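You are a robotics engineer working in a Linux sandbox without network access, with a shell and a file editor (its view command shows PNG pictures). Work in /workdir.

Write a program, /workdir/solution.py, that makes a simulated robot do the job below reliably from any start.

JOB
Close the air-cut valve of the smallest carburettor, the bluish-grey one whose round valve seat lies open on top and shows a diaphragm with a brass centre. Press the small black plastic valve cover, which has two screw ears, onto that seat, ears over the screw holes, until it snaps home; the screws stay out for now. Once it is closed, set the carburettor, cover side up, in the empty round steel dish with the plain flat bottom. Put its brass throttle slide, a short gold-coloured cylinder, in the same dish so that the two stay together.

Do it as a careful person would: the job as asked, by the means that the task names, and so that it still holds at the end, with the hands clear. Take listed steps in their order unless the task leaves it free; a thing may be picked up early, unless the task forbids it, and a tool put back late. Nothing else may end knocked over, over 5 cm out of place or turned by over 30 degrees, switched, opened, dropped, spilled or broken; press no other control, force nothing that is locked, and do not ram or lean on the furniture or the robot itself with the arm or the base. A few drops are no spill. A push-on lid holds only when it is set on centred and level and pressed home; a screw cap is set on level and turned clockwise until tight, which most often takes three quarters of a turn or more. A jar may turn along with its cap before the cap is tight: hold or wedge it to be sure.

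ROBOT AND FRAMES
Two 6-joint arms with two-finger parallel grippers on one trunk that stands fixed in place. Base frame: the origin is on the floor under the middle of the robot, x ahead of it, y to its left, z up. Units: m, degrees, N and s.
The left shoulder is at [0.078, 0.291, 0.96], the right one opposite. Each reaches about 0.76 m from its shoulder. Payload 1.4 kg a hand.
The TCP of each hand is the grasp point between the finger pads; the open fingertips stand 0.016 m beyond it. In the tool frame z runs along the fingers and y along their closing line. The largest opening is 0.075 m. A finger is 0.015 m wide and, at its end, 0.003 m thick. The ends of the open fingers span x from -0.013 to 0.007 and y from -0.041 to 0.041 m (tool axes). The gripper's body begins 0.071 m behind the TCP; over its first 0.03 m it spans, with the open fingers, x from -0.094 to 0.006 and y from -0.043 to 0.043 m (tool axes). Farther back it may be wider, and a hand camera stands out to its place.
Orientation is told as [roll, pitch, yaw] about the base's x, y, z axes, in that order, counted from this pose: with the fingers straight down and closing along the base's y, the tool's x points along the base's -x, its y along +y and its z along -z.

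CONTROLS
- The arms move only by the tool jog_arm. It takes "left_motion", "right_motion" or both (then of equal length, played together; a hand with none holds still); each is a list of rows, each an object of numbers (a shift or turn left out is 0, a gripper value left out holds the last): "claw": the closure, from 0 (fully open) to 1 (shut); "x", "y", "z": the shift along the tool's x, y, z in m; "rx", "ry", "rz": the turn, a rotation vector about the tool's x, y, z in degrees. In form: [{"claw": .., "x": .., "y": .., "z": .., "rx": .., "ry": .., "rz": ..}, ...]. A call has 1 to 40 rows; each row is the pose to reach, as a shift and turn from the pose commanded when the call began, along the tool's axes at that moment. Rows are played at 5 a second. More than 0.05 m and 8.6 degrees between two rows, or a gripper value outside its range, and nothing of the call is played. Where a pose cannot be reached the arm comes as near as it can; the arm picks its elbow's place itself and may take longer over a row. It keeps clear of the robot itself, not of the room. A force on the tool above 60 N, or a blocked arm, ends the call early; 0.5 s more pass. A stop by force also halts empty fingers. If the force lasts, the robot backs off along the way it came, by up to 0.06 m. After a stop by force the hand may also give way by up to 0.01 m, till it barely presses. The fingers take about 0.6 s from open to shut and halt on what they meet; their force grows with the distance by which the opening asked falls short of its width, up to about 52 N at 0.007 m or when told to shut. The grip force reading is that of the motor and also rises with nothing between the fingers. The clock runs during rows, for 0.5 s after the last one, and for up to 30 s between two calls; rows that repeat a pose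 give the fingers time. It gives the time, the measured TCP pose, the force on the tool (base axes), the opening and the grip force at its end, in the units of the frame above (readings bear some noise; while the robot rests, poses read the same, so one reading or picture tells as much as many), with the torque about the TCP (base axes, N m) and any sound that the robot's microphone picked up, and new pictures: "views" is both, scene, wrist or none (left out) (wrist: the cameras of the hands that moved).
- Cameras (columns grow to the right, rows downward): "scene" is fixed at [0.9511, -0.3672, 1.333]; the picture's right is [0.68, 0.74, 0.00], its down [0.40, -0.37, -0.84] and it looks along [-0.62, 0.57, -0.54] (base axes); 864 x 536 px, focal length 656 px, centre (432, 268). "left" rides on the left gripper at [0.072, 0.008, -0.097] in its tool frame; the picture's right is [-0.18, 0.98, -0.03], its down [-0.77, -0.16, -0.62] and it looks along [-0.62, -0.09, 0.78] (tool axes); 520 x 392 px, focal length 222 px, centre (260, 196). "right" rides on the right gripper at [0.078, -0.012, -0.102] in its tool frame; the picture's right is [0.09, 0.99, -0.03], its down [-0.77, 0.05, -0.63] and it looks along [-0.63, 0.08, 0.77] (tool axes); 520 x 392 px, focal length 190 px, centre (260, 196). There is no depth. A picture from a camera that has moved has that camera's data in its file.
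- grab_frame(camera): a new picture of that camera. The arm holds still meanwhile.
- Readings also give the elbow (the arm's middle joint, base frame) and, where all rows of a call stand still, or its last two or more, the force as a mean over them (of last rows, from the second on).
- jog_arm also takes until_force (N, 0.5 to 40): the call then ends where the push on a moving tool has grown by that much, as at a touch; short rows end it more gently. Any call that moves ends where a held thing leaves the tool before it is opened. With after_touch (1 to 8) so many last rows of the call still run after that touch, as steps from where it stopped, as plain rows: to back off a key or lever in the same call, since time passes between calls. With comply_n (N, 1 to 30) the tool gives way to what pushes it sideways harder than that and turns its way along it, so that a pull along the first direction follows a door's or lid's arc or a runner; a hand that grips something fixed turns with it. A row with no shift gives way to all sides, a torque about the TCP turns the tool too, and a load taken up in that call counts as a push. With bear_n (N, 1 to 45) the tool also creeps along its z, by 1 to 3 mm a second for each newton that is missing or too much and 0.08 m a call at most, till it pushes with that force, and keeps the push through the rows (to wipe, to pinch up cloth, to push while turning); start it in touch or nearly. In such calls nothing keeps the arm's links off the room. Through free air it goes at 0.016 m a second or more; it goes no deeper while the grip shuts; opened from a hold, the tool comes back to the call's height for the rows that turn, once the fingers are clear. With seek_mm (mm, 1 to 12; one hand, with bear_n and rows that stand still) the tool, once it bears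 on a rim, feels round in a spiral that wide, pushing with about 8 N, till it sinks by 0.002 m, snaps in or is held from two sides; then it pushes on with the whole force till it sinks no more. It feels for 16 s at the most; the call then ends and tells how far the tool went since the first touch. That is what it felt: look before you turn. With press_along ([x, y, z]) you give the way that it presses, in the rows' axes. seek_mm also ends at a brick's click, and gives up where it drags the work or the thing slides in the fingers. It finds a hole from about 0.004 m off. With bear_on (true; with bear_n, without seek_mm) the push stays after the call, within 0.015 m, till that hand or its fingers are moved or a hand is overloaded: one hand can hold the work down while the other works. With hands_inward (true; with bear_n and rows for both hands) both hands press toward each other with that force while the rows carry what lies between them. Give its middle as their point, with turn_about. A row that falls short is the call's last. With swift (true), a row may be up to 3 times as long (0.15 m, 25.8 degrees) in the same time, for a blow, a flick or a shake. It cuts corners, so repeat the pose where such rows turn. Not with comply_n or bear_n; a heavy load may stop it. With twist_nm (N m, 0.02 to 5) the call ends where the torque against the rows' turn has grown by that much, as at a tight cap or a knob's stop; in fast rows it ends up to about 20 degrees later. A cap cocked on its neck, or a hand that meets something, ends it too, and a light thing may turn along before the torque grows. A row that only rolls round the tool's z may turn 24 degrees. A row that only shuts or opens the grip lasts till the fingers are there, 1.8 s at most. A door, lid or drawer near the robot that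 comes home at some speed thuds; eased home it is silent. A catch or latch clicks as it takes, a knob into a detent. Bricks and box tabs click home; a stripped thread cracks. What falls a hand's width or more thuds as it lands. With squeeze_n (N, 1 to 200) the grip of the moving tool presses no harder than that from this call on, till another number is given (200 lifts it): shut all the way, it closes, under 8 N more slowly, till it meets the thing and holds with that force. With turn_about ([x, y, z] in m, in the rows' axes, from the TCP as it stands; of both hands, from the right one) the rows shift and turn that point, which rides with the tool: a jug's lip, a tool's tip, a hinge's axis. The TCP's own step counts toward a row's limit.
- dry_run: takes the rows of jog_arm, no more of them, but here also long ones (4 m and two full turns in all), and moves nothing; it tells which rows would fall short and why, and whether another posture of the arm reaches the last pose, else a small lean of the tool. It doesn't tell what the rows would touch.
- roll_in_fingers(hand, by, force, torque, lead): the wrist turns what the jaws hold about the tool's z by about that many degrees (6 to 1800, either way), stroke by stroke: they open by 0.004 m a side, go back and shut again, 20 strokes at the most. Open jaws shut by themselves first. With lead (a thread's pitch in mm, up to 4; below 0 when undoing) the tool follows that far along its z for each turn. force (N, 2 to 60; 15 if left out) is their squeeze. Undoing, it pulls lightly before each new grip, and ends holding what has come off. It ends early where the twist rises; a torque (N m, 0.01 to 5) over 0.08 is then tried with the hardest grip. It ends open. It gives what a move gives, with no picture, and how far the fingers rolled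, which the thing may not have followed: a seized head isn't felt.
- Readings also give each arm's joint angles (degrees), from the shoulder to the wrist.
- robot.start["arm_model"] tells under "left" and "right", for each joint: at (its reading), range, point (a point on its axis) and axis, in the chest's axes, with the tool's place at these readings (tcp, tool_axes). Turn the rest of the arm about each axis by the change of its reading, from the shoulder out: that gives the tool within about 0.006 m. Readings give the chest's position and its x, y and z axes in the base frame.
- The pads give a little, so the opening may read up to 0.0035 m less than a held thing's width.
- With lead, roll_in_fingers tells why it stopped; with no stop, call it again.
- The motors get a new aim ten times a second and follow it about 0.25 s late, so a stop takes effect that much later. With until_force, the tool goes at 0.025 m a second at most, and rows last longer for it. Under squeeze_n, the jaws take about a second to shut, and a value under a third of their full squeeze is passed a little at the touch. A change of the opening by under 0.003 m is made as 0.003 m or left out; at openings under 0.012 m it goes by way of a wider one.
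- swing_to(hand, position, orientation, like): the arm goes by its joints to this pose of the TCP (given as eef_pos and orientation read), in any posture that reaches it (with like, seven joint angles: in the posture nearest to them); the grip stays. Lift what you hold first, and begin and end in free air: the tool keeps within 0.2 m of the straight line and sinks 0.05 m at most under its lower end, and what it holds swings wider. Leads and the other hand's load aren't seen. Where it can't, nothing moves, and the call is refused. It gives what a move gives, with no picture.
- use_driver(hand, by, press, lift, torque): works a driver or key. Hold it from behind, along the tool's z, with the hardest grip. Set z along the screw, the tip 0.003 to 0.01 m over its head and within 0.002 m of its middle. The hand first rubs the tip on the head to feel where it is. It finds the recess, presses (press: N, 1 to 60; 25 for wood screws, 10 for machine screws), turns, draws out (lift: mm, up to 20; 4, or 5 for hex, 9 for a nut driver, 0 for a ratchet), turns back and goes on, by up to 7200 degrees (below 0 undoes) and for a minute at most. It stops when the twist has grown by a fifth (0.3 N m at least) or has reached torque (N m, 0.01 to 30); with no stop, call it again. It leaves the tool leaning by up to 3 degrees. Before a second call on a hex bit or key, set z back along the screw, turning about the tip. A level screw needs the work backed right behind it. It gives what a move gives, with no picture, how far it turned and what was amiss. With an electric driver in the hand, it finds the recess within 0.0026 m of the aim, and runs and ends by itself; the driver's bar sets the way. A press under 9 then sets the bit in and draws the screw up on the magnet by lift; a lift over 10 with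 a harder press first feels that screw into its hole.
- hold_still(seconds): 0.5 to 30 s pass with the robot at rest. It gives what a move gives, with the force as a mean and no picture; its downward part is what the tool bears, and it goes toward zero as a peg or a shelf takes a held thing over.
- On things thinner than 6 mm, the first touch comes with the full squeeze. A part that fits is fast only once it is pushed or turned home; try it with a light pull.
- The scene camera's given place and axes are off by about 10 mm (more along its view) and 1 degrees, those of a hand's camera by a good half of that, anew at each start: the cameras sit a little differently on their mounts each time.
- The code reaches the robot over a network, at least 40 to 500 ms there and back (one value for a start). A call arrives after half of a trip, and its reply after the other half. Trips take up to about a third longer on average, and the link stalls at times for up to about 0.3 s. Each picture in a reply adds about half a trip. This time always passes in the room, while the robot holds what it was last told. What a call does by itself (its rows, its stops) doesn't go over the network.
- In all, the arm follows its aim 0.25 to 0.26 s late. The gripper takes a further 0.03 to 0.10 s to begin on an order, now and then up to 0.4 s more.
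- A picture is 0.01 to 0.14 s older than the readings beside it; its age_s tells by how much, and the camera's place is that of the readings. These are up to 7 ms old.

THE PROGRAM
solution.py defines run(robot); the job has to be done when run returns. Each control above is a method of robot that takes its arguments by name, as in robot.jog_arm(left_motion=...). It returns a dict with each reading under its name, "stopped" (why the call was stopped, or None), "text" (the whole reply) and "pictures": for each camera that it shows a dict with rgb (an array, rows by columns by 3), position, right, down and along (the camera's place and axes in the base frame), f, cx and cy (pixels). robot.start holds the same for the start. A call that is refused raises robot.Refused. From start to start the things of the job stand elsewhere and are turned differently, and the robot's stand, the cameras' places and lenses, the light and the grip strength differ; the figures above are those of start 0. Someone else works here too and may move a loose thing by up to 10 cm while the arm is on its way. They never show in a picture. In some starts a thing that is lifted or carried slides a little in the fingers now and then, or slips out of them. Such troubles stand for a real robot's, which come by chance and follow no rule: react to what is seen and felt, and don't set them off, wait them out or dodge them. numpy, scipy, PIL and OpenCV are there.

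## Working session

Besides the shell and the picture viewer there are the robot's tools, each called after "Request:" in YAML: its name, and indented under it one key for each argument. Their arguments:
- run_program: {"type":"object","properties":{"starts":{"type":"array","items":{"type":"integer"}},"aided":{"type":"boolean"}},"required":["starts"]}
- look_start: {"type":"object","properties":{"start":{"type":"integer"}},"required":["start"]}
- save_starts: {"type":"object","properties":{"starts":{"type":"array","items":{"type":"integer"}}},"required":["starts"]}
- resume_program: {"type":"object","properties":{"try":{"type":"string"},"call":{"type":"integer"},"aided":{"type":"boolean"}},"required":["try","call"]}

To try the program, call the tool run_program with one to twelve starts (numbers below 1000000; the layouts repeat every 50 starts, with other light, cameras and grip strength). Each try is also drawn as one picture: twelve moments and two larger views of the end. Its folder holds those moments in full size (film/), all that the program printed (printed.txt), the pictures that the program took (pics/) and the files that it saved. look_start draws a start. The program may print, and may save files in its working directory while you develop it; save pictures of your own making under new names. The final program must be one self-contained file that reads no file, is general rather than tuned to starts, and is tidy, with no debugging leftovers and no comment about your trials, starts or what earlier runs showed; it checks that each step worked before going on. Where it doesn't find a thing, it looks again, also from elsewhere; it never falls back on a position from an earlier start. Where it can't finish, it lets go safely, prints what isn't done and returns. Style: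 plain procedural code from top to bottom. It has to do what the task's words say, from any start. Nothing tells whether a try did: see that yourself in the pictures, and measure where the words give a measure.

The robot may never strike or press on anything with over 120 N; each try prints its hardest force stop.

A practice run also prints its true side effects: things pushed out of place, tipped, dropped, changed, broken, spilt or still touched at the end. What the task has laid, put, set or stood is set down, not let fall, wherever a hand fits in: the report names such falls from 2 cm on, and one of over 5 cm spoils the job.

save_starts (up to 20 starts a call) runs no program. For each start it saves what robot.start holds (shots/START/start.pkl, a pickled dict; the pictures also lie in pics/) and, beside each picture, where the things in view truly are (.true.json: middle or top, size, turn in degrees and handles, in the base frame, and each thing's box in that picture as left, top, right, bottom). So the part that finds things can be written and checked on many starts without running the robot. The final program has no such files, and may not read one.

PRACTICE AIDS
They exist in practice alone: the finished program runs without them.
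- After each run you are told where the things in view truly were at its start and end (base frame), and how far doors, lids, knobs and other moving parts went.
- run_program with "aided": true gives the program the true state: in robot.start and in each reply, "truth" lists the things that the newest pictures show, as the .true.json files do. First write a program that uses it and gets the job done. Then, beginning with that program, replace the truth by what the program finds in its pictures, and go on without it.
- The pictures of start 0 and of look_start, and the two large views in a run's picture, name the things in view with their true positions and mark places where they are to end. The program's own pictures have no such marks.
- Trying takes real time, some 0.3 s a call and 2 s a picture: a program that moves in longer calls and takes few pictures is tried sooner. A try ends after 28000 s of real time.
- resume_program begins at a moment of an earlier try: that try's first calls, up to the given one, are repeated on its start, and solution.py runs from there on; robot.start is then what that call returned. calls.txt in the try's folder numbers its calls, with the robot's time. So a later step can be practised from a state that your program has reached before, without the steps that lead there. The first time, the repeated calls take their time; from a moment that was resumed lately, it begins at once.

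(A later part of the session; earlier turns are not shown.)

```bash
cd /workdir && wc src/*.py && cat src/a_geometry.py src/b_cameras.py
```

```text
  159   813  5891 src/a_geometry.py
  230  1289 11060 src/b_cameras.py
  153   817  6471 src/c_motion.py
  250  1683 12789 src/d_finding.py
  154   782  6783 src/e_looking.py
  156   968  7887 src/f_planning.py
  159   812  6475 src/g_handling.py
   55   186  1765 src/z_run.py
 1316  7350 59121 total
"""Close the small carburettor's air-cut valve, then put it and its throttle slide in the dish.

Lengths are in mm and angles in degrees. A pose is a 4 x 4 matrix (or a stack of them) in the
bench frame: the base frame raised to the bench top. A place is (x, y, yaw) on the bench.
"""
from itertools import product
from types import SimpleNamespace as Record

import cv2
import numpy as np
from scipy import sparse
from scipy.spatial.transform import Rotation


# ---------------------------------------------------------------- poses and arm kinematics

X, Y, Z = 0, 1, 2
UPPER_ARM, FOREARM, WRIST, ELBOW_KINK = 264.0, 252.24, 74.0, 13.76
JOINT_LOW = np.array([-140, -88, 0, -88, -88, -118])
JOINT_HIGH = np.array([140, 118, 161, 88, 88, 118])


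def shift(x, y, z):
    offset = np.stack(np.broadcast_arrays(x, y, z), -1)
    pose = np.zeros(offset.shape[:-1] + (4, 4)) + np.eye(4)
    pose[..., :3, 3] = offset
    return pose


def turn(axis, degrees):
    angle = np.radians(degrees)
    pose = np.zeros(angle.shape + (4, 4)) + np.eye(4)
    i, j = (axis + 1) % 3, (axis + 2) % 3
    pose[..., i, i] = pose[..., j, j] = np.cos(angle)
    pose[..., j, i], pose[..., i, j] = np.sin(angle), -np.sin(angle)
    return pose


def from_vector(vector):
    """The pose for a shift and a rotation vector, given as six numbers."""
    pose = shift(*np.moveaxis(vector[..., :3], -1, 0))
    pose[..., :3, :3] = Rotation.from_rotvec(vector[..., 3:], degrees=True).as_matrix()
    return pose


def to_vector(pose):
    rotation = Rotation.from_matrix(pose[..., :3, :3]).as_rotvec(degrees=True)
    return np.concatenate([pose[..., :3, 3], rotation], -1)


def invert(pose):
    return np.linalg.inv(pose)


def apply(pose, points):
    return points @ np.swapaxes(pose[..., :3, :3], -1, -2) + pose[..., None, :3, 3]


def pose_of(place, height=0.0):
    place = np.asarray(place, float)
    return shift(place[..., 0], place[..., 1], height) @ turn(Z, place[..., 2])


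def place_of(pose):
    return np.array([pose[X, 3], pose[Y, 3], np.degrees(np.arctan2(pose[Y, 0], pose[X, 0]))])


def raised(pose, height):
    return shift(0, 0, height) @ pose


def wrap(degrees):
    return (degrees + 180) % 360 - 180


def length(vector):
    return np.linalg.norm(vector, axis=-1)


def link_poses(side, joints):
    """Shoulder, elbow, wrist and tool in the base frame; side is 1 (left) or -1 (right)."""
    q = np.moveaxis(joints, -1, 0)
    shoulder = shift(60, 300 * side, 960) @ turn(Z, q[0]) @ shift(20, 0, 0)
    elbow = shoulder @ turn(Y, q[1]) @ shift(0, 0, UPPER_ARM)
    wrist = elbow @ turn(Y, q[2]) @ shift(0, 0, FOREARM)
    tool = (wrist @ turn(Y, q[3] + ELBOW_KINK) @ shift(0, 0, WRIST)
            @ turn(X, q[4]) @ turn(Z, q[5]) @ shift(44, 0, 166.3))
    return shoulder, elbow, wrist, tool


def forward(side, joints):
    return link_poses(side, joints)[-1]


def inverse(side, pose):
    """Joint angles for a tool pose in the base frame; beyond reach the elbow comes out straight."""
    axes = np.moveaxis(pose[..., :3, :], (-1, -2), (0, 1))
    x, y, z = axes[3] - 166.3 * axes[Z] - 44 * axes[X]
    x, y, z = x - 60, y - 300 * side, z - 960
    swing = np.arctan2(y, x)
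    outward = axes[:, X] * np.cos(swing) + axes[:, Y] * np.sin(swing)
    sideways = axes[:, Y] * np.cos(swing) - axes[:, X] * np.sin(swing)
    pitch = np.arctan2(outward[Z], axes[Z, Z]) % (2 * np.pi)
    out, up = np.hypot(x, y) - 20 - WRIST * np.sin(pitch), z - WRIST * np.cos(pitch)
    cosine = (out ** 2 + up ** 2 - UPPER_ARM ** 2 - FOREARM ** 2) / (2 * UPPER_ARM * FOREARM)
    elbow = np.arccos(np.clip(cosine, -1, 1))
    shoulder = np.arctan2(out, up) - np.arctan2(FOREARM * np.sin(elbow),
                                                UPPER_ARM + FOREARM * np.cos(elbow))
    return np.degrees(np.stack([swing, shoulder, elbow,
                                pitch - shoulder - elbow - np.radians(ELBOW_KINK),
                                -np.arcsin(np.clip(sideways[Z], -1, 1)),
                                np.arctan2(sideways[X], sideways[Y])], -1))


def levers(side, joints, point):
    """Torque (N m) on each joint for one newton that pulls a tool-frame point down."""
    nudged = joints[..., None, :] + 0.01 * np.eye(7, 6)
    height = forward(side, nudged)[..., Z, :] @ [*point, 1]
    return (height[..., 6:] - height[..., :6]) / np.radians(10)


def joint_margin(joints):
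    """How far a posture stays from the joints' ends and from a stretched elbow."""
    room = np.minimum(joints - JOINT_LOW - [0, 0, 12, 0, 0, 0], JOINT_HIGH - joints)
    return room.min(-1)


# ---------------------------------------------------------------- shapes

def box(xs, ys, zs):
    return np.array(list(product(xs, ys, zs)), float)


def disc(x, y, radius, *heights):
    angle = np.radians(np.arange(0, 360, 10))
    return np.array([(x + radius * np.cos(a), y + radius * np.sin(a), z)
                     for a in angle for z in heights])


def finger(sign, width, part=slice(0, 3)):
    """Corners of a finger in the tool frame, from its tip to its root."""
    sections = [((-6, 7), (0, 2.5), [16]), ((-25, 7), (0, 7), [-4]), ((-80, 7), (0, 25), [-62])]
    corners = np.vstack([box(*section) for section in sections[part]])
    return (corners + [0, width / 2, 0]) * [1, sign, 1]


def hand_parts(width):
    half = max(48, width / 2 + 27)
    return [finger(1, width), finger(-1, width), box((-95, 7), (-half, half), (-125, -60))]


def arm_parts(arm):
    """Generous hulls round an arm's links and hand."""
    *joints, tool = raised(np.array(link_poses(arm.side, arm.joints)), -ROUGH_BENCH)
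    shoulder, elbow, wrist = apply(np.array(joints), box((-55, 55), (-50, 50), (-45, 45)))
    hand = apply(tool, np.vstack([box((-110, 110), (-70, 70), (-60, -150)), box([0], (-50, 50), [30])]))
    return [np.vstack(ends) for ends in ((shoulder, elbow), (elbow, wrist), (wrist, hand))]


# ---------------------------------------------------------------- pictures

def project(view, points):
    """Pixel coordinates of bench-frame points."""
    local = (points - view.pose[:3, 3]) @ view.pose[:3, :3]
    return view.centre + view.focal * local[..., :2] / np.maximum(local[..., 2:], 1)


def paint(canvas, corners, value):
    """Fill the convex hull of some (column, row) points."""
    hull = cv2.convexHull(np.round(np.clip(corners, -9000, 9000) * 16).astype(np.int32))
    cv2.fillConvexPoly(canvas, hull, value, shift=4)


def level_grid(middle, half, step, height=0.0):
    """Points on a level plane; x runs along the rows and y down the columns."""
    counts = np.round(np.divide(half, (step, step)))
    x, y = np.meshgrid(*(np.arange(-n, n + 1) * step + at for n, at in zip(counts, middle)))
    return np.dstack([x, y, np.full(x.shape, height)])


def sample(view, image, grid):
    return cv2.remap(image, project(view, grid).astype(np.float32), None, cv2.INTER_LINEAR)


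def blur(image, sigma):
    return cv2.GaussianBlur(image, (0, 0), sigma)


def camera_pose(picture):
    pose = shift(*np.multiply(picture['position'], 1000))
    axes = np.stack([picture['right'], picture['down'], picture['along']], 1)
    pose[:3, :3] = Rotation.from_matrix(axes).as_matrix()
    return pose


def make_view(picture, arm=None):
    """A picture's channels: warmth is red over blue, tone is low only for what is dark and cold."""
    rgb = np.asarray(picture['rgb'], np.float32)
    grey = np.log(rgb.mean(2) + 20)
    smooth = blur(rgb, 0.7) + 12
    warmth = np.log(smooth[..., 0] / smooth[..., 2])
    warmth = np.clip(warmth - np.percentile(warmth[grey <= np.percentile(grey, 12)], 35), -0.05, 0.4)
    view = Record(arm=arm, grey=grey, warmth=warmth, tone=grey + 2 * warmth - 5, free=np.ones_like(grey),
                  edges=np.minimum(5 * np.hypot(*np.gradient(blur(grey, 0.7))), 0.5),
                  focal=picture['f'], centre=np.array([picture['cx'], picture['cy']]) - 0.5,
                  given=raised(camera_pose(picture), -ROUGH_BENCH), doubt=np.repeat([14, 0.8], 3),
                  slip=np.zeros(6), tips=[])
    if arm:
        view.joints, view.width, view.doubt = arm.joints, arm.width, np.repeat([0.5, 0.13], 3)
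        view.pose = arm.mount
        blank_out(view, hand_parts(arm.width))
    return view


def blank_out(view, parts):
    for part in parts:
        paint(view.free, project(view, part), 0)
    view.free = cv2.erode(view.free, np.ones((3, 3)))


def peak(scores):
    """Value and position (last axis first, between the samples) of an array's highest point."""
    index = np.array(np.unravel_index(scores.argmax(), scores.shape))
    position = index.astype(float)
    for axis, step in enumerate(np.eye(scores.ndim, dtype=int)):
        if 0 < index[axis] < scores.shape[axis] - 1:
            before, at, after = (scores[tuple(index + k * step)] for k in (-1, 0, 1))
            position[axis] += (after - before) / (4 * at - 2 * before - 2 * after + 1e-9)
    return scores.max(), position[::-1]


def find_fingertips(view):
    """Note where the two fingertips show, as pairs of a tool-frame point and its pixel."""
    in_tool = Record(pose=view.arm.mount, centre=view.centre, focal=view.focal)
    half, reach, fine = 14, 26, 8
    for sign in (1, -1):
        tip = np.array([7, sign * view.width / 2, 16])
        pixel = project(in_tool, tip)
        canvas = np.ones((fine * (2 * half + 1),) * 2, np.float32)
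        corners = project(in_tool, finger(sign, view.width, slice(0, 2)))
        paint(canvas, (corners - pixel + half + 0.5) * fine - 0.5, 0)
        template = cv2.resize(canvas, None, fx=1 / fine, fy=1 / fine, interpolation=cv2.INTER_AREA)
        near = cv2.dilate(1 - np.round(template), np.ones((9, 9)))
        patch = cv2.getRectSubPix(view.grey, (2 * (half + reach) + 1,) * 2, pixel)
        scores = cv2.matchTemplate(patch, blur(template, 0.7), cv2.TM_CCOEFF_NORMED, mask=near)
        score, position = peak(np.nan_to_num(scores, posinf=0))
        if score > 0.85:
            view.tips.append((tip, pixel + position - reach))


# ---------------------------------------------------------------- self-calibration

ROUGH_BENCH = 780
USUAL_SAG = np.array([0, 0.07, 0.03, 0.3, 0.43, 0])
PLAY = np.array([0.14, 0.1, 0.1, 0.1, 0.07, 0])
ERROR_DOUBT = np.tile([0.7, 0.7, 0.7, 3.5, 3.5, 3.5,      # the joints' zeros
                       4, 4, 10, 0.6, 0.6, 0.6,           # the camera on its bracket
                       12, 12, 15, 0.6, 1.2, 0.3,         # the arm's base against the bench
                       0.01, 0.05, 0.05, 0.1, 0.1, 0.01,  # sag, degrees per N m
                       0.2, 0.4, 0.2, 0.1, 0.1, 0.05], 2)  # the joints' scales, per cent


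def find_marks(view):
    """Spots in the bench top's mottling: their sight lines, places on the bench and descriptors."""
    eye, along = view.pose[:3, 3], view.pose[:3, 2]
    middle = eye + along * min(eye[Z] / max(-along[Z], 0.1), 250 if view.arm else 1500)
    half = 320 if view.arm else 520
    layers = np.dstack([view.grey, view.warmth, view.free])
    grey, warmth, free = cv2.split(sample(view, layers, level_grid(middle, half, 1)))
    detail = np.clip(128 + 560 * (blur(grey, 0.8) - blur(grey, 12)), 0, 255).astype(np.uint8)
    usable = cv2.erode(np.uint8((blur(warmth, 2) > 0.12) & (free > 0.99)), np.ones((13, 13)))
    spots, looks = cv2.SIFT_create(contrastThreshold=0.02).detectAndCompute(detail, usable)
    best = np.argsort([-spot.response for spot in spots])[:1800 if view.arm else 4000]
    view.marks = np.array([spots[i].pt for i in best]).reshape(-1, 2) - 0.25 - half + middle[:2]
    view.looks = looks[best] if len(best) else None
    pixels = project(view, np.pad(view.marks, ((0, 0), (0, 1))))
    view.rays = np.c_[(pixels - view.centre) / view.focal, np.ones(len(pixels))]


def link_marks(job, view):
    """Pair the newest view's marks with those of the earlier views that overlap it most."""
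    def squares(other):
        return {tuple(square) for square in other.marks // 25}

    newest, covered = len(job.views) - 1, squares(view)
    overlap = [len(covered & squares(other)) for other in job.views[:-1]]
    for index in np.argsort(overlap)[-6:]:
        other = job.views[index]
        if overlap[index] < 8:
            continue
        twins = cv2.BFMatcher().knnMatch(view.looks, other.looks, k=2)
        pairs = np.array([(a.queryIdx, a.trainIdx) for a, b in twins
                          if a.distance < 0.78 * b.distance
                          and length(view.marks[a.queryIdx] - other.marks[a.trainIdx]) < 120])
        if len(pairs) < 15:
            continue
        _, agree = cv2.findHomography(view.marks[pairs[:, 0]], other.marks[pairs[:, 1]],
                                      cv2.RANSAC, 1.5)
        pairs = job.random.permutation(pairs[agree[:, 0] > 0])[:70]
        if len(pairs) >= 15:
            job.links += [(newest, index, *view.rays[a], *other.rays[b]) for a, b in pairs]


def joint_errors(arm, joints):
    """What the true joint angles have beyond the readings: zero, scale, sag and play."""
    weight = 12 * levers(arm.side, joints, (-30, 0, -100))
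    return (arm.zero + arm.scale * (joints - [0, 35, 60, 55, 0, 0])
            + arm.sag * weight + PLAY * np.tanh(weight / 0.05))


def true_pose(arm, joints):
    return arm.base @ forward(arm.side, joints + joint_errors(arm, joints))


def adopt(job, errors):
    """Put a set of the arms' and hand cameras' errors into effect; gives all views' poses."""
    job.errors = errors
    for arm, (zero, mount, base, sag, scale) in zip(job.arms, errors.reshape(2, 5, 6)):
        arm.zero, arm.sag, arm.scale = zero, sag + USUAL_SAG, scale / 100
        arm.mount = arm.given_mount @ from_vector(mount)
        arm.base = shift(450, 0, 100) @ from_vector(base) @ shift(-450, 0, -100 - ROUGH_BENCH)
        views = [view for view in job.views if view.arm is arm]
        joints = np.reshape([view.joints for view in views], (-1, 6))
        for view, pose in zip(views, true_pose(arm, joints) @ arm.mount):
            view.given = pose
    poses = np.array([view.given for view in job.views])
    poses = poses @ from_vector(np.array([view.slip for view in job.views]))
    for view, pose in zip(job.views, poses):
        view.pose = pose
    return poses


def calibrate(job, rounds):
    """Adjust the errors and every view's own small slip till marks and fingertips agree."""
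    links = np.reshape(job.links, (-1, 8))
    ends = links[:, :2].astype(int).T
    tips = [(view, *seen) for view in job.views for seen in view.tips]
    count = len(job.errors)
    doubt = np.concatenate([ERROR_DOUBT] + [view.doubt for view in job.views])

    def landing(poses, end):
        pose = poses[ends[end]]
        ray = np.einsum('nij,nj->ni', pose[:, :3, :3], links[:, 2 + 3 * end:5 + 3 * end])
        ray *= pose[:, Z, 3:] / np.maximum(-ray[:, 2:], 0.05)
        return pose[:, :2, 3] + ray[:, :2], np.minimum(length(ray), 400)[:, None]

    def gap(first, second):
        return ((first[0] - second[0]) * 1000 / (first[1] + second[1])).ravel()

    def tip_gap():
        return np.ravel([project(Record(**{**vars(view), 'pose': view.arm.mount}), tip) - pixel
                         for view, tip, pixel in tips]) / 0.4

    for remaining in reversed(range(rounds)):
        errors, columns, nudge = job.errors, [], 1e-4
        for change in np.vstack([np.eye(count) * nudge, np.zeros(count)]):
            poses = adopt(job, errors + change)
            landed = landing(poses, 0), landing(poses, 1)
            columns.append(np.r_[gap(*landed), tip_gap()])
        misfit = columns.pop()
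        rows = np.arange(2 * len(links))
        by_slip = sparse.csr_matrix((len(misfit), 6 * len(poses)))
        for axis, end in product(range(6), range(2)):
            moved = list(landed)
            moved[end] = landing(poses @ from_vector(np.eye(6)[axis] * nudge), end)
            where = rows, np.repeat(6 * ends[end] + axis, 2)
            by_slip += sparse.csr_matrix((gap(*moved) - misfit[rows], where), by_slip.shape)
        slopes = sparse.hstack([sparse.csr_matrix((columns - misfit).T), by_slip]).tocsr() / nudge
        tolerance = 1.5 * 1.5 ** remaining
        weight = np.repeat(1 / (1 + (length(misfit.reshape(-1, 2)) / tolerance) ** 2), 2)
        values = np.concatenate([errors] + [view.slip for view in job.views])
        normal = (slopes.T @ sparse.diags(weight) @ slopes).toarray() + np.diag(doubt ** -2)
        values -= np.linalg.solve(normal, slopes.T @ (weight * misfit) + values / doubt ** 2)
        for view, slip in zip(job.views, values[count:].reshape(-1, 6)):
            view.slip = slip
        adopt(job, values[:count])
    job.misfit = misfit


def add_view(job, picture, arm=None):
    view = make_view(picture, arm)
    job.views.append(view)
    adopt(job, job.errors)
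    blank_out(view, [part for other in job.arms if not arm for part in arm_parts(other)])
    find_marks(view)
    link_marks(job, view)
    return view
```

```bash
cd /workdir && cat src/c_motion.py src/d_finding.py
```

```text
# ---------------------------------------------------------------- moving the arms

DEAD_BAND = np.array([0.34, 0.7, 0.2, 0.25, 0.36, 0.33])
STIFFNESS = np.radians([75, 75, 75, 12, 12, 12])
TRAVEL_HEIGHT = 80
OPEN = 75
TIP = (0, 0, 16)


class Trouble(Exception):
    """A step didn't go as planned; the work has to be looked at afresh."""


def read_pose(reply, name):
    pose = shift(*np.multiply(reply[name + '_eef_pos'], 1000))
    pose[:3, :3] = Rotation.from_euler('xyz', reply[name + '_orientation'], degrees=True).as_matrix()
    return pose @ turn(Y, 180)


def read(job, reply):
    for arm in job.arms:
        joints = inverse(arm.side, read_pose(reply, arm.name))
        joints[0] = np.clip(arm.joints[0], joints[0] - PLAY[0], joints[0] + PLAY[0])
        arm.joints, arm.width = joints, reply[arm.name + '_gripper_width'] * 1000
    for line in reply['text'].splitlines():
        if line.startswith('heard') and ('snap' in line or 'pop' in line):
            job.snapped = line.rfind('snap') > line.rfind('pop')


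def tool_pose(arm):
    return arm.trim @ true_pose(arm, arm.joints)


def joints_for(arm, pose):
    """The readings at which the tool truly has this pose."""
    true = inverse(arm.side, invert(arm.trim @ arm.base) @ pose)
    return true - joint_errors(arm, true - joint_errors(arm, true))


def command(job, arm, postures):
    """Play a series of commanded postures as rows of jog_arm."""
    for first in range(0, len(postures), 40):
        batch = postures[first:first + 40]
        steps = to_vector(invert(forward(arm.side, arm.command)) @ forward(arm.side, batch))
        steps[:, :3] /= 1000
        rows = [dict(zip(('x', 'y', 'z', 'rx', 'ry', 'rz'), step)) for step in steps.tolist()]
        reply = job.robot.jog_arm(**{arm.name + '_motion': rows})
        read(job, reply)
        arm.command = batch[-1]
        if reply['stopped'] or 'out of reach' in reply['text']:
            arm.command = arm.aim = arm.joints
            raise Trouble(reply['stopped'] or 'a pose was out of reach')


def follow(job, arm, path, pace, press=0.0):
    """Go along a path of readings at pace mm a row, at its end pressing down with some newtons.

    The joints are springs with friction, so each is led by its dead band and held against its load.
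    """
    path = np.vstack([arm.aim, path])
    poses = forward(arm.side, path)
    steps = to_vector(invert(poses[:-1]) @ poses[1:])
    way = np.r_[0, np.cumsum(np.maximum(length(steps[:, :3]), 4.5 * length(steps[:, 3:])) + 1e-6)]
    count = int(way[-1] / pace) + 3
    speed = np.minimum(np.minimum(np.arange(1, count + 1), np.arange(count, 0, -1)), 3)
    shares = np.cumsum(np.r_[speed, 0]) / speed.sum()
    postures = np.stack([np.interp(shares * way[-1], way, joint) for joint in path.T], 1)
    for posture, step in zip(postures, np.diff(postures, axis=0, prepend=path[:1])):
        arm.lead = np.clip(arm.lead + step / 0.1, -1, 1)
        posture += arm.lead * DEAD_BAND
    force = press * shares[:, None] - arm.load
    arm.aim = path[-1]
    command(job, arm, postures + force * levers(arm.side, postures, TIP) / STIFFNESS)


def move(job, arm, pose, pace=8, press=0.0):
    """Go to a pose in a straight line."""
    start = arm.trim @ true_pose(arm, arm.aim)
    line = start @ from_vector(np.linspace(0, to_vector(invert(start) @ pose), 16)[1:])
    follow(job, arm, joints_for(arm, line), pace, press)


def offset(pose, wanted):
    """How the fingertips stand off from a wanted pose, a degree of turn counting as half a mm."""
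    turned = to_vector(invert(wanted) @ pose)[..., 3:]
    return np.concatenate([(pose - wanted)[..., :3, :] @ [*TIP, 1], turned / 2], -1)


def settle(job, arm, pose, tolerance=0.7):
    """Creep onto a pose in free air, sparing the shoulder, which sticks the most."""
    ease = np.array([1, 0.25, 0.6, 1, 0.5, 1])
    for attempt in range(14):
        error = offset(tool_pose(arm), pose)
        if length(error) < tolerance * 1.07 ** attempt:
            break
        nudged = arm.trim @ true_pose(arm, arm.joints + np.diag(ease) / 100)
        slopes = (offset(nudged, pose) - error) * 100
        step = -ease * np.linalg.solve(slopes @ slopes.T + 0.1 * np.eye(6), slopes @ error)
        if arm.load:
            give = np.sum(levers(arm.side, arm.joints, TIP) ** 2 / STIFFNESS) * np.radians(1000)
            excess = error[Z] - np.clip(error[Z], -2, 2)
            arm.load = np.clip(arm.load - 0.6 * excess / give, 1, 6)
        arm.aim, arm.lead = arm.joints, np.zeros(6)
        follow(job, arm, arm.joints + step, 4)


def set_fingers(job, arm, width, **options):
    rows = [{'claw': float(np.clip(1 - width / OPEN, 0, 1))}]
    read(job, job.robot.jog_arm(**{arm.name + '_motion': rows}, **options))


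def hand_points(width):
    """Points on the fingers, the gripper's body and the camera with its stalk, in the tool frame."""
    points = [[TIP], box((-95, -45, 7), (-46, 0, 46), (-70, -95)), box((-75, -13), (-30, 30), [-170]),
              apply(shift(85, 0, -120) @ turn(Y, -38), box(*[(-16, 0, 16)] * 3)),
              box((10, 30, 50), [0], [-112])]
    for sign in (1, -1):
        tip, middle, root = finger(sign, width).reshape(3, 4, 3)
        points += [*np.linspace(tip, middle, 4)[:-1], *np.linspace(middle, root, 9)]
    return np.vstack(points)


def travel(job, arm, pose):
    """Take the empty hand to a pose by its joints, over the top of everything on the bench."""
    goal = joints_for(arm, pose)
    path = np.linspace(arm.joints, goal, 30)
    for _ in range(30):
        low = apply(true_pose(arm, path), hand_points(arm.width))[..., Z].min(1) < TRAVEL_HEIGHT
        path[low, 1] -= 1
    follow(job, arm, np.vstack([path, goal]), 28)


def park(job, arm):
    """Take a hand up and out to its own side, where its commanded pose is also set afresh."""
    if arm.parked:
        return
    rest = np.array([40.0 * arm.side, 0, 72, 84, 0, 0])
    travel(job, arm, true_pose(arm, rest))
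    pose = forward(arm.side, rest) @ turn(Y, 180)
    read(job, job.robot.swing_to(
        hand=arm.name, position=(pose[:3, 3] / 1000).tolist(), like=[-40, 0, 0, 86, 84, 90, 0],
        orientation=Rotation.from_matrix(pose[:3, :3]).as_euler('xyz', degrees=True).tolist()))
    arm.command, arm.aim, arm.parked = rest, rest, True


def call_up(job, arm):
    """Leave the bench to one arm."""
    for other in job.arms:
        if other is not arm:
            park(job, other)
    arm.parked = False


# ---------------------------------------------------------------- the things, and finding them

SEAT = np.array([16.4, -34.4])
EARS = np.array([(13.4, -10.3), (-13.4, 10.3)])
LOBE = np.array([0, 17.5])
COVER_HOME = shift(*SEAT, 46)
DISH_FLOOR = 14


def pattern(channel, margin, *patches, striped=False):
    """What a thing looks like in a channel: (corners, shade) patches, on shade 1 within a margin."""
    return Record(channel=channel, margin=margin, patches=patches, striped=striped)


COVER_PARTS = [disc(0, 0, 13.5, 0, 4.5), disc(0, 0, 8, 0, 9), disc(*LOBE, 5, 0, 5),
               *(disc(*ear, 5, 0, 4) for ear in EARS)]
CARB_PARTS = [np.vstack([box((-21, 21), [24], (1, 42)), box((-18, 18), [46], (4, 39))]),
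              box((-25, 25), (9, 27), (0, 44)), box((-34.5, -30), (-24, 8), (2, 40)),
              apply(turn(Y, 90), disc(-20.5, -8, 16.5, -22, 33)),
              apply(turn(X, 90), disc(0, 20.5, 13, 15, 49)), box((25, 35), (10, 14), (40, 44)),
              disc(*SEAT, 13.3, 33, 47), disc(*SEAT + EARS[0], 4.4, 38, 47)]
SLIDE_PART = apply(turn(Y, 90), disc(-8.5, 0, 8.5, -18.5, 18.5))
FITTINGS = [(disc(-18.2, -19.2, 7, 45), 0.25), (disc(-8.6, -11.4, 5, 46), 0.3),
            (disc(-1.2, -2.4, 7, 48.5), 0.3), (disc(-18.2, -19.2, 4.8, 45), 0.7),
            (disc(-18.2, -19.2, 2.2, 45), 0), (disc(-8.6, -11.4, 2.8, 46), 0.75),
            (disc(-1.2, -2.4, 4.5, 48.5), 0.8)]
OPEN_SEAT = [*((disc(*SEAT + ear, 4.4, 46.7), 0.55) for ear in EARS),
             *((disc(*SEAT + ear, 2, 46.7), 0) for ear in EARS), (disc(*SEAT, 13.3, 46.7), 0.55),
             (disc(*SEAT, 11.3, 46.7), 0.2), (disc(*SEAT, 6, 46.7), 1)]
CLOSED_SEAT = [(apply(COVER_HOME, part), 0) for part in COVER_PARTS]
CARB_OUTLINE = pattern('tone', 12, *((part, 0) for part in CARB_PARTS))
CARB_OPEN = [CARB_OUTLINE, pattern('tone', 0, *FITTINGS, *OPEN_SEAT)]
CARB_CLOSED = [CARB_OUTLINE, pattern('tone', 0, *FITTINGS, *CLOSED_SEAT)]
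COVER_LOOKS = [pattern('tone', 4, *((part, 0) for part in COVER_PARTS),
                       *((disc(*ear, 1.8, 2), 0.5) for ear in EARS))]
DISH_LOOKS = [pattern('warmth', 14, (disc(0, 0, 74, 42), 0)),
              pattern('edges', 6, (disc(0, 0, 76, 42), 2), (disc(0, 0, 71, 42), 1))]
SLIDE_LOOKS = [pattern('grey', 22, (SLIDE_PART, 2), striped=True),
               pattern('edges', 22, (SLIDE_PART, 2))]
SLIDE_IN_DISH = [pattern('warmth', 6, (SLIDE_PART, 2))]
PAD_SKIN = 2.2
CHART_STEP = 4
CHART = level_grid((500, 0), (440, 1100), CHART_STEP)
FROM_SHOULDER = length(abs(CHART) - (60, 300, 0))


def hand_pose(x, y, z, heading, lean, back=0.0):
    """Tool pose with the fingertips' middle some way behind a point; leaning points them ahead."""
    return (shift(x, y, z + PAD_SKIN) @ turn(Z, heading) @ shift(-back, 0, 0)
            @ turn(Y, 180 - lean) @ shift(0, 0, -TIP[Z]))


def grip(pose, width, opening, cost=0.0, presses=False):
    """A way to hold a thing: the tool's pose in its frame and the width that the fingers meet."""
    return Record(pose=pose, width=width, opening=opening, cost=cost, presses=presses)


def finger_span(lean, height):
    """How far a finger reaches behind and ahead of its tip's middle, up to a height above that."""
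    lean = np.radians(lean)
    behind = 7 * np.cos(lean) + (height + 7 * np.sin(lean)) * max(np.tan(lean), 0)
    ahead = 6 * np.cos(lean) + (height - 6 * np.sin(lean)) * max(np.tan(np.pi / 4 - lean), 0)
    return behind, ahead


def carb_grips():
    """By the float bowl from either end, across the throat, or by the flange."""
    grips = []
    for lean, height in ((15, 16), (25, 16), (35, 16), (45, 18), (52, 20), (58, 25)):
        grips.append(grip(hand_pose(0, 18, height, -90, lean, finger_span(lean, 26)[1]), 49, OPEN,
                          abs(lean - 35) / 60))
    for lean in (-10, 0, 10, 20):
        grips.append(grip(hand_pose(0, 18, 16, 90, lean, -finger_span(lean, 26)[0]), 49, OPEN,
                          abs(lean) / 50))
    for lean, heading in product((0, 15, 30, 43, 52), (90, -90)):
        grips.append(grip(hand_pose(-0.5, 0, 18, heading, lean, lean / 10), 68, OPEN,
                          1 + (lean > 50)))
    for lean in (37, 45, 52):
        grips.append(grip(hand_pose(-26.5, -8, 14, 0, lean, finger_span(lean, 30)[1]), 34, 52, 1))
    return grips


def low_pose(heading, lean, height):
    """Tool pose over a low thing's middle, with the fingers' lowest corner at a height."""
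    back = np.interp(lean, (-10, 0, 10, 20, 30, 50), (1, 0, -1.5, -3.5, -4.5, -4.5))
    return hand_pose(0, 0, height + 7 * abs(np.sin(np.radians(lean))), heading, lean, back)


def cover_grips():
    """By the rim between the ears; to press it home, the fingers must leave its foot free."""
    return ([grip(low_pose(heading + flip, lean, 2.2), 25, 41,
                  abs(heading - 116) / 30 + (lean / 20) ** 2, presses=True)
             for heading, flip, lean in product((104, 116, 128), (0, 180), (-10, 0, 10, 20, 30))]
            + [grip(low_pose(heading + flip, lean, 0.5), 25, 41, abs(heading - 116) / 30 + lean / 100)
               for heading, flip, lean in product((96, 116, 136), (0, 180), (0, 15, 30, 39, 46, 52))])


def slide_grips():
    """Across it, also somewhat askew, or by its ends."""
    ways = (0, 16, 34, 0), (-22, 16, 38, 3), (22, 16, 38, 3), (90, 36, 52, 0.5)
    return [grip(low_pose(heading + flip, lean, 3), width, opening, cost + lean / 100)
            for (heading, width, opening, cost), flip, lean
            in product(ways, (0, 180), (0, 12, 24, 34, 43, 52))]


def make_things():
    """Size is the radius, level the height of what shows best, sure the score of a clear sighting."""
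    things = [
        Record(name='dish', size=75, level=42, symmetry=0, grain=1.0, sure=0.6,
               looks=DISH_LOOKS, parts=[disc(0, 0, 75, 0, 42)]),
        Record(name='carburettor', size=60, level=46, symmetry=360, grain=0.5, sure=0.62, weight=3,
               looks=CARB_OPEN, dish_looks=CARB_OPEN[1:], parts=CARB_PARTS, grips=carb_grips()),
        Record(name='valve cover', size=23, level=3, symmetry=360, grain=0.3, sure=0.85, weight=0,
               looks=COVER_LOOKS, dish_looks=COVER_LOOKS, parts=COVER_PARTS, grips=cover_grips()),
        Record(name='throttle slide', size=21, level=8.5, symmetry=180, grain=0.35, sure=0.6, weight=0,
               looks=SLIDE_LOOKS, dish_looks=SLIDE_IN_DISH, parts=[SLIDE_PART], grips=slide_grips())]
    for thing in things:
        thing.place, thing.known = None, False
    return things


def footing(job, thing, place):
    """The height of what a thing rests on at a place: the bench or the dish's floor."""
    if thing is job.dish or job.dish.place is None or length(place[:2] - job.dish.place[:2]) > 62:
        return 0
    return DISH_FLOOR


def resting(job, thing):
    return pose_of(thing.place, footing(job, thing, thing.place))


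def sharpness(view, grid):
    """How well a view shows level points: best from near and from straight above."""
    sight = view.pose[:3, 3] - grid
    return sample(view, view.free, grid) * view.focal ** 2 * sight[..., Z] ** 3 / length(sight) ** 5


def chart(views, channel, level):
    """A channel averaged over some views, as a map of the bench."""
    grid = CHART + [0, 0, level]
    weights = [sharpness(view, grid) for view in views]
    maps = [sample(view, blur(getattr(view, channel), 1), grid) for view in views]
    return np.sum(np.multiply(weights, maps), 0) / (np.sum(weights, 0) + 1e-3)


def sketch(view, look, pose, grid, step):
    """A pattern as a view would show it on a level grid, and where it counts."""
    eye, level = view.pose[:3, 3], grid[0, 0, Z]
    shades, counts = np.full(grid.shape[:2], 100, np.uint8), np.zeros(grid.shape[:2], np.uint8)
    for corners, shade in look.patches:
        sight = apply(pose, corners) - eye
        spots = eye + sight * (level - eye[Z]) / np.minimum(sight[:, Z:], -1) - grid[0, 0]
        paint(shades, spots[:, :2] / step, 100 * shade)
        paint(counts, spots[:, :2] / step, 1)
    counts = cv2.distanceTransform(1 - counts, cv2.DIST_L2, 3) <= look.margin / step
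    haze = 0.7 * length(eye - pose[:3, 3]) / view.focal / step
    return blur(np.float32(shades), max(haze, 0.7)), np.float32(counts)


def likeness(image, free, shades, counts):
    """Correlation of a sketch with the free part of an image, for every shift of the sketch."""
    def total(layer, kernel):
        return cv2.matchTemplate(layer * free, kernel, cv2.TM_CCORR)

    shades = (shades - np.average(shades, weights=counts + 1e-9)) * counts
    area = total(free, counts) + 1
    mean = total(image, counts) / area
    spread = np.abs(total(image ** 2, counts) - area * mean ** 2) + counts.sum() * 0.04 ** 2
    return ((total(image, shades) - mean * total(free, shades))
            / np.sqrt(spread * np.sum(shades ** 2) + 1))


def stripes(image, yaw, step):
    """How strongly an image is striped along a direction."""
    down, right = np.gradient(image, step)
    slope = (right + 1j * down) * np.exp(-1j * np.radians(yaw))
    return blur(np.float32(np.tanh(20 * (abs(slope.imag) - abs(slope.real)))), 1.5 / step)


def match(views, thing, guess, reach, turns, step, height=0.0):
    """The score and place at which a thing best fits the three best views, near a guess."""
    inner = level_grid(guess, thing.size + thing.looks[0].margin + 3, step, thing.level + height)
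    border = round(reach / step)
    outer = level_grid(guess, (len(inner) // 2 + border) * step, step, thing.level + height)
    core = level_grid(guess, thing.size, thing.size / 3, thing.level + height)
    weights = np.array([np.sqrt(sharpness(view, core)).mean() + 1e-6 for view in views])
    weights[np.argsort(-weights)[3:]] = 0
    looks, scores = thing.dish_looks if height else thing.looks, 0
    for (view, weight), look in product(zip(views, weights / weights.sum()), looks):
        if weight > 0:
            pixels = step * view.focal / length(view.pose[:3, 3] - core[3, 3])
            image = sample(view, blur(getattr(view, look.channel), 0.4 * pixels), outer)
            free = np.floor(sample(view, view.free, outer))
            scores += weight / len(looks) * np.array([
                likeness(stripes(image, yaw, step) if look.striped else image, free,
                         *sketch(view, look, pose_of((*guess[:2], yaw), height), inner, step))
                for yaw in guess[2] + turns])
    score, (x, y, index) = peak(scores)
    return score, np.add(guess, [(x - border) * step, (y - border) * step,
                                 np.interp(index, range(len(turns)), turns)])


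def refine(views, thing, guess, height=0.0):
    _, place = match(views, thing, guess, 7, np.arange(-16, 17, 4), 2 * thing.grain, height)
    return match(views, thing, place, 2, np.arange(-4, 5, 2), thing.grain, height)


def recognise(job, views, thing, spot):
    """The score and place of a thing that may lie near a spot, turned any way."""
    height, turns = footing(job, thing, spot), np.arange(0, thing.symmetry or 1, 12)
    reach = 14 + thing.size / 4
    _, place = match(views, thing, spot, reach, turns, 4 * thing.grain, height)
    return refine(views, thing, place, height)


def search(job, views, thing):
    """The places on the bench that look most like a thing, the best first."""
    promise = (chart(views, 'edges', thing.level) if thing is not job.dish
               else (0.4 - chart(views, 'warmth', thing.level)) * job.bench)
    scale = 0.45 * thing.size / CHART_STEP
    promise = (blur(promise, scale) - blur(promise, 2 * scale)) * job.bench
    for other in others(job, thing):
        if other.size > thing.size and other is not job.dish:
            promise[length(CHART[..., :2] - other.place[:2]) < 0.6 * other.size] = 0
    finds = []
    for _ in range(4 if thing.size > 50 else 8):
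        spot = CHART.reshape(-1, 3)[promise.argmax()]
        promise[length(CHART - spot) < 1.5 * thing.size] = 0
        finds.append(recognise(job, views, thing, spot))
    return [place for _, place in sorted(finds, key=lambda find: -find[0])]


def others(job, *things):
    return [other for other in job.things
            if other.place is not None and not any(other is thing for thing in things)]


def map_bench(job):
    """Note where the bench lies within reach, and how far each spot is from its edge."""
    warm = np.uint8(chart(job.views, 'warmth', 0) > 0.25)
    warm = cv2.morphologyEx(warm, cv2.MORPH_OPEN, np.ones((13, 13))) * (FROM_SHOULDER < 900)
    if not warm.any():
        raise Trouble('the bench is not to be seen')
    bench = np.zeros(warm.shape, np.uint8)
    paint(bench, np.argwhere(warm)[:, ::-1], 1)
    job.bench = (bench > 0) & (FROM_SHOULDER < 780)
    job.from_edge = cv2.distanceTransform(bench, cv2.DIST_L2, 5) * CHART_STEP
```

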